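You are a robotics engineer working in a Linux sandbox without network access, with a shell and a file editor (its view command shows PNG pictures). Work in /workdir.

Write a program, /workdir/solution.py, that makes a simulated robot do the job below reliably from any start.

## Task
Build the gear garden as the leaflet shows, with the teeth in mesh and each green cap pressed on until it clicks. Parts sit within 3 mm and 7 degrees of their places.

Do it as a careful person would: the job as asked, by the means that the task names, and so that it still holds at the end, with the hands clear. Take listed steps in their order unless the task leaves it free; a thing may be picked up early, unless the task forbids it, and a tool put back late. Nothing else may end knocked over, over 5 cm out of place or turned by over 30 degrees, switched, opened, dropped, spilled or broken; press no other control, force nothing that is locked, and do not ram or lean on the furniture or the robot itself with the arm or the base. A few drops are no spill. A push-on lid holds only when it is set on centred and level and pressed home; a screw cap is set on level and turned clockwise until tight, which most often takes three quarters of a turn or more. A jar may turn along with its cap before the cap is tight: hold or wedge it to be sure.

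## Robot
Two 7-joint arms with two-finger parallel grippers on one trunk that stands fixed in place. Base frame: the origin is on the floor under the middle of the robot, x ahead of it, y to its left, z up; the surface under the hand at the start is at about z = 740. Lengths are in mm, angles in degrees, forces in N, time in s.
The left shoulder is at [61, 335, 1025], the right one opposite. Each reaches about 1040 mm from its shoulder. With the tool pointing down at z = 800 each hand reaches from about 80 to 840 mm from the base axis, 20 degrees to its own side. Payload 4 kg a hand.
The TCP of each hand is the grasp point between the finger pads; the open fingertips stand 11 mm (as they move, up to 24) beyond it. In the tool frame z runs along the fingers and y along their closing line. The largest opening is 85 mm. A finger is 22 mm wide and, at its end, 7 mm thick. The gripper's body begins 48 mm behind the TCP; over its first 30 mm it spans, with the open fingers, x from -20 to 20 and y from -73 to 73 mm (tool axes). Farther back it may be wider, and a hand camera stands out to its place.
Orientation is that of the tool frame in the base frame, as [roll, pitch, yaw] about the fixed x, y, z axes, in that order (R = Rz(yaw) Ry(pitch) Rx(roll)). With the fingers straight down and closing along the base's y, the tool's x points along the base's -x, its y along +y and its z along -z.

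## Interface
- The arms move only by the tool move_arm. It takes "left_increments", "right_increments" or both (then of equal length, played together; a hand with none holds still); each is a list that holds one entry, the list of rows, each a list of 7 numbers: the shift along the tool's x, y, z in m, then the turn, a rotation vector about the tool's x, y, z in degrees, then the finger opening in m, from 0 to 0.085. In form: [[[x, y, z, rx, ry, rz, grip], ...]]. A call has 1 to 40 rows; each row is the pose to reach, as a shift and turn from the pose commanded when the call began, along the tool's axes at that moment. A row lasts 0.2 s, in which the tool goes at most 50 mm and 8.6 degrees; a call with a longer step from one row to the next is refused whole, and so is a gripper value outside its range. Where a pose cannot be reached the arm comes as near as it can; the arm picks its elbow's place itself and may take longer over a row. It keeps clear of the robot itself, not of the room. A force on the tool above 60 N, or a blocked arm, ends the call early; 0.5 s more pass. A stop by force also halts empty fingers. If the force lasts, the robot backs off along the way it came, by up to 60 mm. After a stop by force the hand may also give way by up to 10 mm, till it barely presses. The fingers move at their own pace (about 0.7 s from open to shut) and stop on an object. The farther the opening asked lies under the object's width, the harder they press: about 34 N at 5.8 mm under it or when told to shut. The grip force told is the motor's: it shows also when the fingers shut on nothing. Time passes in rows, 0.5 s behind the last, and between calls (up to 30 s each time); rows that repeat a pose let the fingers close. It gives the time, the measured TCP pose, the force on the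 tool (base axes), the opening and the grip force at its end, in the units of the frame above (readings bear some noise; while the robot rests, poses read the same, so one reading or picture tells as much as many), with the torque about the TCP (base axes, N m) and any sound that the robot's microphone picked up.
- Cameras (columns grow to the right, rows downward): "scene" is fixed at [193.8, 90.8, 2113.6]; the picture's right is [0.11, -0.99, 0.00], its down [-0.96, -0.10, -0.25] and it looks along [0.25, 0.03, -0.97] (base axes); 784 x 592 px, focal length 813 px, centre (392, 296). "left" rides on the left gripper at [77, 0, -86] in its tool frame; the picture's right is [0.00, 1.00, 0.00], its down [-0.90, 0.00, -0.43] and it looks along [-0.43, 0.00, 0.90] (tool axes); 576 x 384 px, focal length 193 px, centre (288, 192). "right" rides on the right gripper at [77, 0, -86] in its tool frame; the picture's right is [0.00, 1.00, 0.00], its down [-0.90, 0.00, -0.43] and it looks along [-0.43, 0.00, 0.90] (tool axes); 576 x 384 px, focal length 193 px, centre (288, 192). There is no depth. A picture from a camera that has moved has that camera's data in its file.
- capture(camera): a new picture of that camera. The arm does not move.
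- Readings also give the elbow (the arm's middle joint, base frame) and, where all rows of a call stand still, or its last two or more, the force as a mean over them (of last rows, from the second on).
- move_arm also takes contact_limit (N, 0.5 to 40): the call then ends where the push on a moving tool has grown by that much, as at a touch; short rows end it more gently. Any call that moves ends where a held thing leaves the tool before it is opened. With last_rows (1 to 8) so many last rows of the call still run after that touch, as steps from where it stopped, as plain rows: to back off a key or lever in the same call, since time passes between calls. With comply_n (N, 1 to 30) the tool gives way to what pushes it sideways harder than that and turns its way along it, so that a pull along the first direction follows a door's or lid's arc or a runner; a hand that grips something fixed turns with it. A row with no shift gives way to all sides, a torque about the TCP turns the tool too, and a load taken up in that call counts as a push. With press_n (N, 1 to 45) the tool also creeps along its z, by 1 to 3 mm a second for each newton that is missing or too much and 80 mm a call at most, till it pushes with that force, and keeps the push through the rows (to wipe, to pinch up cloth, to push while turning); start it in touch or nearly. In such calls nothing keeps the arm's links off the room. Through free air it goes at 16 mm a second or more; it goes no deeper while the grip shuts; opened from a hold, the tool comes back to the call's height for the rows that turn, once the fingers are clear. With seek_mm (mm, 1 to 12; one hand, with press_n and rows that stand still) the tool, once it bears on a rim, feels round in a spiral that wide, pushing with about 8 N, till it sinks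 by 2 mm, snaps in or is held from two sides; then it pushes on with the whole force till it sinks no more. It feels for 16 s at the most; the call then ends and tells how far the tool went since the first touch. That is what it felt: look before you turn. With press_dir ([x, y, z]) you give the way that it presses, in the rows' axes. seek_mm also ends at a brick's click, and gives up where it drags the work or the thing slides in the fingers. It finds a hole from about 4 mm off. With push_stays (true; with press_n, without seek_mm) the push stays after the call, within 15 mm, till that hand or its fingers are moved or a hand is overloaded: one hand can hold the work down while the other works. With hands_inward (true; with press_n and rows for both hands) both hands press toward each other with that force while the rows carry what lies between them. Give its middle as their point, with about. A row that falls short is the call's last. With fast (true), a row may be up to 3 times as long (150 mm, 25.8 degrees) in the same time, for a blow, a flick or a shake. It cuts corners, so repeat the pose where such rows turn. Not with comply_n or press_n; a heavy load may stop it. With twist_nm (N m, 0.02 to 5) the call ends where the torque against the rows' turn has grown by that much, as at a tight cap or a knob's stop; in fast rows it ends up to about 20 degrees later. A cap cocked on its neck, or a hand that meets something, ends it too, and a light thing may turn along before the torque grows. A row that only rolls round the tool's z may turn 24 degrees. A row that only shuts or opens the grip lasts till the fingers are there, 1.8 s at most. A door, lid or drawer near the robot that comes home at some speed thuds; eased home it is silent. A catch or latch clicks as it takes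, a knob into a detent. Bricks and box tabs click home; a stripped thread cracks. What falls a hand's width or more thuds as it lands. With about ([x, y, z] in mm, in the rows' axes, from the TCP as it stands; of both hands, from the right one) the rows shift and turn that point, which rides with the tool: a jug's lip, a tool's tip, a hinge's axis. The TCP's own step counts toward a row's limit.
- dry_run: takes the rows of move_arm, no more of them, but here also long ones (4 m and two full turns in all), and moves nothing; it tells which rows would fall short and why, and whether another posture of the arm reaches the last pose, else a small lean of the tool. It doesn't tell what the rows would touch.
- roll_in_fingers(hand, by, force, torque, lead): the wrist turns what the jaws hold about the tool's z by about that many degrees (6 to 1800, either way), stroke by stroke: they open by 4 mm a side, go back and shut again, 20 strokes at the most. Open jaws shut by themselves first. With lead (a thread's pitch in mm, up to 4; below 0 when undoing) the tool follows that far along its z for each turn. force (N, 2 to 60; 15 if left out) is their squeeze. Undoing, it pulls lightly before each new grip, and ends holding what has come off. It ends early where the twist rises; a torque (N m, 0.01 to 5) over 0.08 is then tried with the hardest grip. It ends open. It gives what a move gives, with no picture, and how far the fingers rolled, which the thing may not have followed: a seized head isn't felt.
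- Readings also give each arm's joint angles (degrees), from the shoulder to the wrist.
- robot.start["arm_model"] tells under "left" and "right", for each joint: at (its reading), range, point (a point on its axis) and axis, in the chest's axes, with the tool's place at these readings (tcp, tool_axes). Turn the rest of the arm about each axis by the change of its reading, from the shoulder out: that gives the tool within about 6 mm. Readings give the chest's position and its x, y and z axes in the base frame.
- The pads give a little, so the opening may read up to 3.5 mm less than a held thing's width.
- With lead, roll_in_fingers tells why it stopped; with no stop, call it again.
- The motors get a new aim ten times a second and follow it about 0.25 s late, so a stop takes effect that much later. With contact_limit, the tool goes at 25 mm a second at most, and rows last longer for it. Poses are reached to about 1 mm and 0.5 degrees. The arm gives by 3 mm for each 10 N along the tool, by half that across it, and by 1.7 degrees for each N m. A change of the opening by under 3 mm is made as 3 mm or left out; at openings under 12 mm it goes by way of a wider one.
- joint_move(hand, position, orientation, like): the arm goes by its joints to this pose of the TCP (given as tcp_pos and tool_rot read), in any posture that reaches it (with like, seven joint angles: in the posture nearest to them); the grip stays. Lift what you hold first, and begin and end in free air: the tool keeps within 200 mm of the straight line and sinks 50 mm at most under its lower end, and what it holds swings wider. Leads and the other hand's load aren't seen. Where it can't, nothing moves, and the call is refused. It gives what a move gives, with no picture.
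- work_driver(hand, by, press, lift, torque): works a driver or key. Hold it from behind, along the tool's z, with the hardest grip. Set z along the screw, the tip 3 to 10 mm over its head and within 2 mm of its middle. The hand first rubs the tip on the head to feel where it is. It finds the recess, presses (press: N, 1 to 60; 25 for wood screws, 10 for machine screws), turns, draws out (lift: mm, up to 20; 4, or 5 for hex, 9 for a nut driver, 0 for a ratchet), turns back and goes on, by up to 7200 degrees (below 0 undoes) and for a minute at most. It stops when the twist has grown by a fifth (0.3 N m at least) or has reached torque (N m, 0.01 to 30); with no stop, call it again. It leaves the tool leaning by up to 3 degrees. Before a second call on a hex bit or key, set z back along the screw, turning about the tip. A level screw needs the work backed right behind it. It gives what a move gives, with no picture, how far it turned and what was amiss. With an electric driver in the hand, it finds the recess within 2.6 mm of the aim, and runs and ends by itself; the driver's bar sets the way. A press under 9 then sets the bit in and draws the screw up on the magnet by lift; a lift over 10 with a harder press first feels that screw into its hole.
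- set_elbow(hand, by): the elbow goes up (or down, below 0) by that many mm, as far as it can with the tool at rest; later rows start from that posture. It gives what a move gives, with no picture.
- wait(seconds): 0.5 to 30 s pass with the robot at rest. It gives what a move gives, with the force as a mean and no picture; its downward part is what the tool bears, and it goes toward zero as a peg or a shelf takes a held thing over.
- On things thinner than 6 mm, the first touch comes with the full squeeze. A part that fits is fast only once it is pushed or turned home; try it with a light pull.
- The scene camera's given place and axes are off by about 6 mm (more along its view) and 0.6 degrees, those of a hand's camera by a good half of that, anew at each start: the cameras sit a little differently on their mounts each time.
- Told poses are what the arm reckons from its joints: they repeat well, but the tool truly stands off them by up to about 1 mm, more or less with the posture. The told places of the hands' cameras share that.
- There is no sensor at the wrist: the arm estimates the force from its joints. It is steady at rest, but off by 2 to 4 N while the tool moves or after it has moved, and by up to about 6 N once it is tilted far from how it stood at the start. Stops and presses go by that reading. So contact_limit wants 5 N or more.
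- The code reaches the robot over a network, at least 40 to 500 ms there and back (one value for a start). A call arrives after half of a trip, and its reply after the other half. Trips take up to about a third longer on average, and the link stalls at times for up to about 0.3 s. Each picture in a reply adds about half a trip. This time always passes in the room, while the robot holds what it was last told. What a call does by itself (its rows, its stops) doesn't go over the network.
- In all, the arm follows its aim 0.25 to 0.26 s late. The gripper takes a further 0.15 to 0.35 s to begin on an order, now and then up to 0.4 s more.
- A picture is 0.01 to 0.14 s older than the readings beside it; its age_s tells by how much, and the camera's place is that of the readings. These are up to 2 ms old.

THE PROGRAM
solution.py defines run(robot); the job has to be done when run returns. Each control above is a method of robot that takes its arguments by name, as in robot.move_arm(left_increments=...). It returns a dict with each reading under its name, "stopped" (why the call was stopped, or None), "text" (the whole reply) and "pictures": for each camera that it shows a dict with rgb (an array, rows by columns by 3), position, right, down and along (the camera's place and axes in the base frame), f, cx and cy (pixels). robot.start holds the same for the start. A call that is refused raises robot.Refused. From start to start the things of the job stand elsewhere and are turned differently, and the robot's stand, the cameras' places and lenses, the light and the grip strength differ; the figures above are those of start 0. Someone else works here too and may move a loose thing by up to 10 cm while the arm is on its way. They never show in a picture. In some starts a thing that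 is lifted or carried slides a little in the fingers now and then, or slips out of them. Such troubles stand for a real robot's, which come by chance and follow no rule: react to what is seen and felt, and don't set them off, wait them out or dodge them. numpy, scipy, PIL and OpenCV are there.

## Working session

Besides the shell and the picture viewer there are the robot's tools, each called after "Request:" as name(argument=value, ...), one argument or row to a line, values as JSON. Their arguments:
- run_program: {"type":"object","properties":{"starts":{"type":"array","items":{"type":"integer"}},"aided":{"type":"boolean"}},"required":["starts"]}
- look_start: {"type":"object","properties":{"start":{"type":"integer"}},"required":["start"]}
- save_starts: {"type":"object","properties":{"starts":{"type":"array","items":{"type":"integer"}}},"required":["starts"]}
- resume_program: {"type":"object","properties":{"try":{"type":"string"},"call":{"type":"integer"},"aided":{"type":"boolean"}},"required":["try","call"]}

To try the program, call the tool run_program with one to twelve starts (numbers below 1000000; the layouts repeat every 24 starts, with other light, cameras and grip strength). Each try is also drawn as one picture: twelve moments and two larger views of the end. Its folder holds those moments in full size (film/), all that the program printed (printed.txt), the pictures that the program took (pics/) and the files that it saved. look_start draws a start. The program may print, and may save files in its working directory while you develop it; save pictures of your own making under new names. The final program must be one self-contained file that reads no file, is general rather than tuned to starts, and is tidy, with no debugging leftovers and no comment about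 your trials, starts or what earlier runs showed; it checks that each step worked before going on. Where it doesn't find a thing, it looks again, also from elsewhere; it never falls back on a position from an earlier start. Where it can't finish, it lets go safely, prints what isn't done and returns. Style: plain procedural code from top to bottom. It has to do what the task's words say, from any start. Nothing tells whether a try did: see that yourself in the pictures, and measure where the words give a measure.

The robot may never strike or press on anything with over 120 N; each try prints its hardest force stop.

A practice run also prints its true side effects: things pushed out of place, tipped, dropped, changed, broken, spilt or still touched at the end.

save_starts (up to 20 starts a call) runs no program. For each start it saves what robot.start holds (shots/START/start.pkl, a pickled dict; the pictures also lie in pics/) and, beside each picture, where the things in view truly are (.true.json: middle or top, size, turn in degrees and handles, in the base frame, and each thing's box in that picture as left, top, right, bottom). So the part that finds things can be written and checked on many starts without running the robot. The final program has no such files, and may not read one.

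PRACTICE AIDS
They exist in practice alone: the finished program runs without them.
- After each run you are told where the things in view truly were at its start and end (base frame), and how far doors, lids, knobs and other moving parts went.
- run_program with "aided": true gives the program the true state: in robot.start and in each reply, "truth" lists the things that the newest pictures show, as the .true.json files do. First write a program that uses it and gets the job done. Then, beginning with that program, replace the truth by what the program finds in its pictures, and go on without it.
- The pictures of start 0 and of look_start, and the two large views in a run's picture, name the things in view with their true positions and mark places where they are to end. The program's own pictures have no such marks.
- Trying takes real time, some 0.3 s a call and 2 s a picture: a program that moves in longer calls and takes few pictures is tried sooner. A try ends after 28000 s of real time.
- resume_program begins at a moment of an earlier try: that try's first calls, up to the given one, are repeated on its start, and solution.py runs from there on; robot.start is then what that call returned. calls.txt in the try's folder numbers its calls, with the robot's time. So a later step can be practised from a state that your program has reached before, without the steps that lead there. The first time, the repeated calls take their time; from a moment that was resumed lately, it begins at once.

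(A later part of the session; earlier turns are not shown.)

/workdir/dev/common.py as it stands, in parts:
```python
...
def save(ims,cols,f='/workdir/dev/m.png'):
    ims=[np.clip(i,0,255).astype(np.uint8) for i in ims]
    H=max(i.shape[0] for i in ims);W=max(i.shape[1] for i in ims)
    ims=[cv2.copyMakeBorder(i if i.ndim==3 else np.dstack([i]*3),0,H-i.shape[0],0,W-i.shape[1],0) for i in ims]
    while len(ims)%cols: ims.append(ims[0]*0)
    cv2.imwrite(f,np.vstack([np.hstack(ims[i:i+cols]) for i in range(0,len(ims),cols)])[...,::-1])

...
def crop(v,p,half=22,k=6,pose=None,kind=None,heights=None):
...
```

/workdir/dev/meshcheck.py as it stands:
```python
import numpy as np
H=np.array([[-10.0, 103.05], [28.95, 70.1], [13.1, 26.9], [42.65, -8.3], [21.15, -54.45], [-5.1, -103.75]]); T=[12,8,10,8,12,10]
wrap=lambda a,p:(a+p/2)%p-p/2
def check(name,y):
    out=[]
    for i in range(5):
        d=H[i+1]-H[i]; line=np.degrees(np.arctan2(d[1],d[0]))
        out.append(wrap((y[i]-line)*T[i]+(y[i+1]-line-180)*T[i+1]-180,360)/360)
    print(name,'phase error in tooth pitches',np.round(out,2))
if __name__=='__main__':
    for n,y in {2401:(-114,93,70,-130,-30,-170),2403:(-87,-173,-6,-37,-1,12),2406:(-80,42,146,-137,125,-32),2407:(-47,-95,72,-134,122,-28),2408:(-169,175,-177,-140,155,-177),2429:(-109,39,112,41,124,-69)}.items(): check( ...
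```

```bash
cd /workdir && cmp solution.py runs/050_start2423/solution.py && cmp solution.py runs/049_start2401/solution.py && echo same file
cd dev && python - <<'E'
from meshcheck import check
for n,y in {2411:(-133,-144,6,33,-79,-39),2412:(-113,-43,34,138,120,152),2414:(-68,114,88,115,-135,-119),2416:(-155,-72,-124,21,139,-49),2420:(-14,-103,-97,78,42,141),2423:(121,145,-82,103,23,-17)}.items(): check(n,y)
from PIL import Image
import glob
ims=[Image.open(f).crop((0,600,640,1000)) for f in sorted(glob.glob('/workdir/runs/050_*/film.png'))]
W=Image.new('RGB',(640*3,400*2))
for i,m in enumerate(ims): W.paste(m,(640*(i%3),400*(i//3)))
W.save('/workdir/dev/m.png')
E
cd ../runs; head -5 050_start2423/calls.txt | cut -c1-250
for d in 049_* 050_*; do echo "$d left-tool: $(grep -c 'left the tool' $d/calls.txt) thud: $(grep -ci 'thud' $d/calls.txt) | $(tr '\n' ';' < $d/printed.txt | cut -c1-260)"; done
cd ..; grep -n -E 'open\(|pickle|truth|import os|sleep|\bstart [0-9]|trial|debug' solution.py; grep -c print solution.py
python - <<'E'
import ast,re
s=open('/workdir/solution.py').read(); t=ast.parse(s)
names=[n.name for n in t.body if isinstance(n,(ast.FunctionDef,ast.ClassDef))]+[x.id for n in t.body if isinstance(n,ast.Assign) for g in n.targets for x in ast.walk(g) if isinstance(x,ast.Name)]
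print('unused:',[n for n in names if len(re.findall(r'\b%s\b'%n,s))<2])
E
```

```text
same file
2411 phase error in tooth pitches [ 0.1  -0.03 -0.1  -0.01 -0.  ]
2412 phase error in tooth pitches [ 0.01 -0.    0.01 -0.05 -0.06]
2414 phase error in tooth pitches [ 0.   -0.01 -0.   -0.06 -0.09]
2416 phase error in tooth pitches [-0.03 -0.04  0.02 -0.01 -0.01]
2420 phase error in tooth pitches [-0.02  0.02  0.04  0.02  0.03]
2423 phase error in tooth pitches [-0.01 -0.05  0.01 -0.06  0.01]
1 6.5 s joint_move
2 13.6 s joint_move
3 13.8 s dry_run
4 16.9 s move_arm
5 17.1 s capture
049_start2401 left-tool: 0 thud: 0 | Setback: the pink gear is not where it was;The gear garden is built.;
049_start2403 left-tool: 0 thud: 0 | The gear garden is built.;
049_start2406 left-tool: 0 thud: 0 | Setback: the left hand was stopped: stopped in row 5 (left hand): the held thing left the tool; the commanded pose is now the measured one;The gear garden is built.;
049_start2407 left-tool: 0 thud: 0 | The gear garden is built.;
049_start2408 left-tool: 0 thud: 0 | Setback: the left hand was stopped: stopped in row 9 (left hand): the held thing left the tool; the commanded pose is now the measured one;The gear garden is built.;
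049_start2429 left-tool: 0 thud: 0 | Setback: the left hand did not get a firm hold of the pink gear;The gear garden is built.;
050_start2411 left-tool: 0 thud: 0 | Setback: the left hand did not get a firm hold of the pink gear;The gear garden is built.;
050_start2412 left-tool: 0 thud: 0 | Setback: the left hand did not get a firm hold of the pink gear;The gear garden is built.;
050_start2414 left-tool: 0 thud: 0 | The gear garden is built.;
050_start2416 left-tool: 0 thud: 0 | Setback: the left hand did not get a firm hold of the pink gear;Setback: the cap is not where it was;The gear garden is built.;
050_start2420 left-tool: 0 thud: 0 | Setback: the yellow gear is not where it was;Setback: the right hand was stopped: stopped in row 5 (right hand): the held thing left the tool; the commanded pose is now the measured one;The gear garden is built.;
050_start2423 left-tool: 0 thud: 0 | Setback: the blue gear is not where it was;Setback: the left hand was stopped: stopped in row 6 (left hand): the held thing left the tool; the commanded pose is now the measured one;The gear garden is built.;
738:def in_the_open(points, eye, heights):
765:        shown &= in_the_open(points + 0.8 * across, view["at"], heights)
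1048:        in_sight(view, points) & in_the_open(points, view["at"], heights)] for view in views]
5
unused: []
```

View /workdir/dev/m.png

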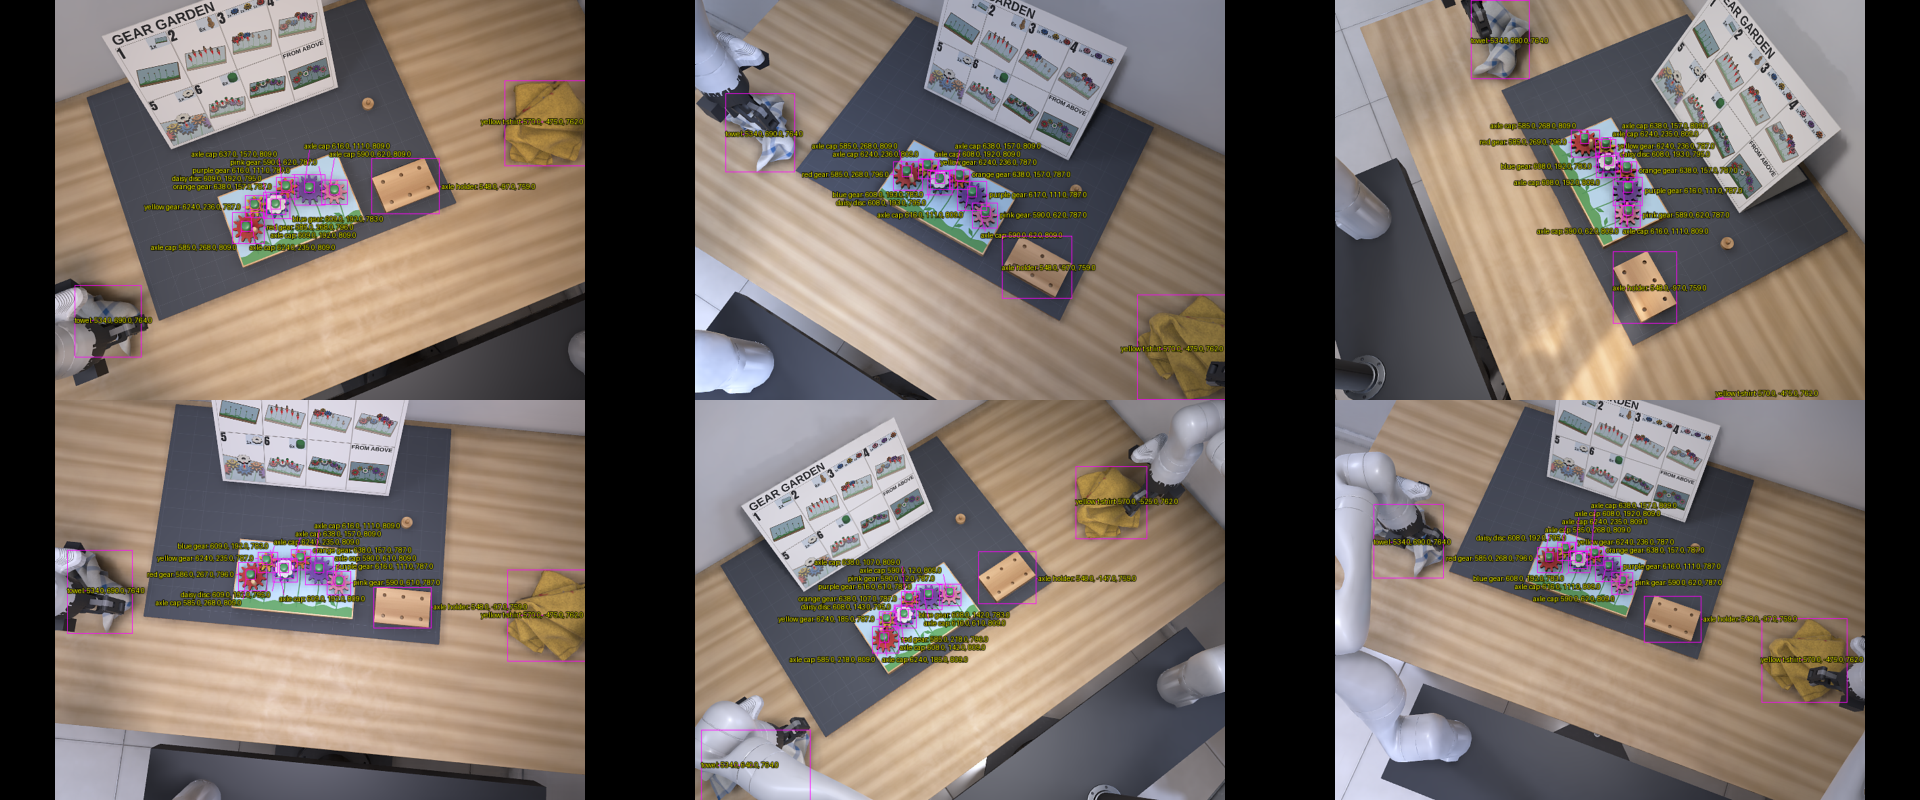

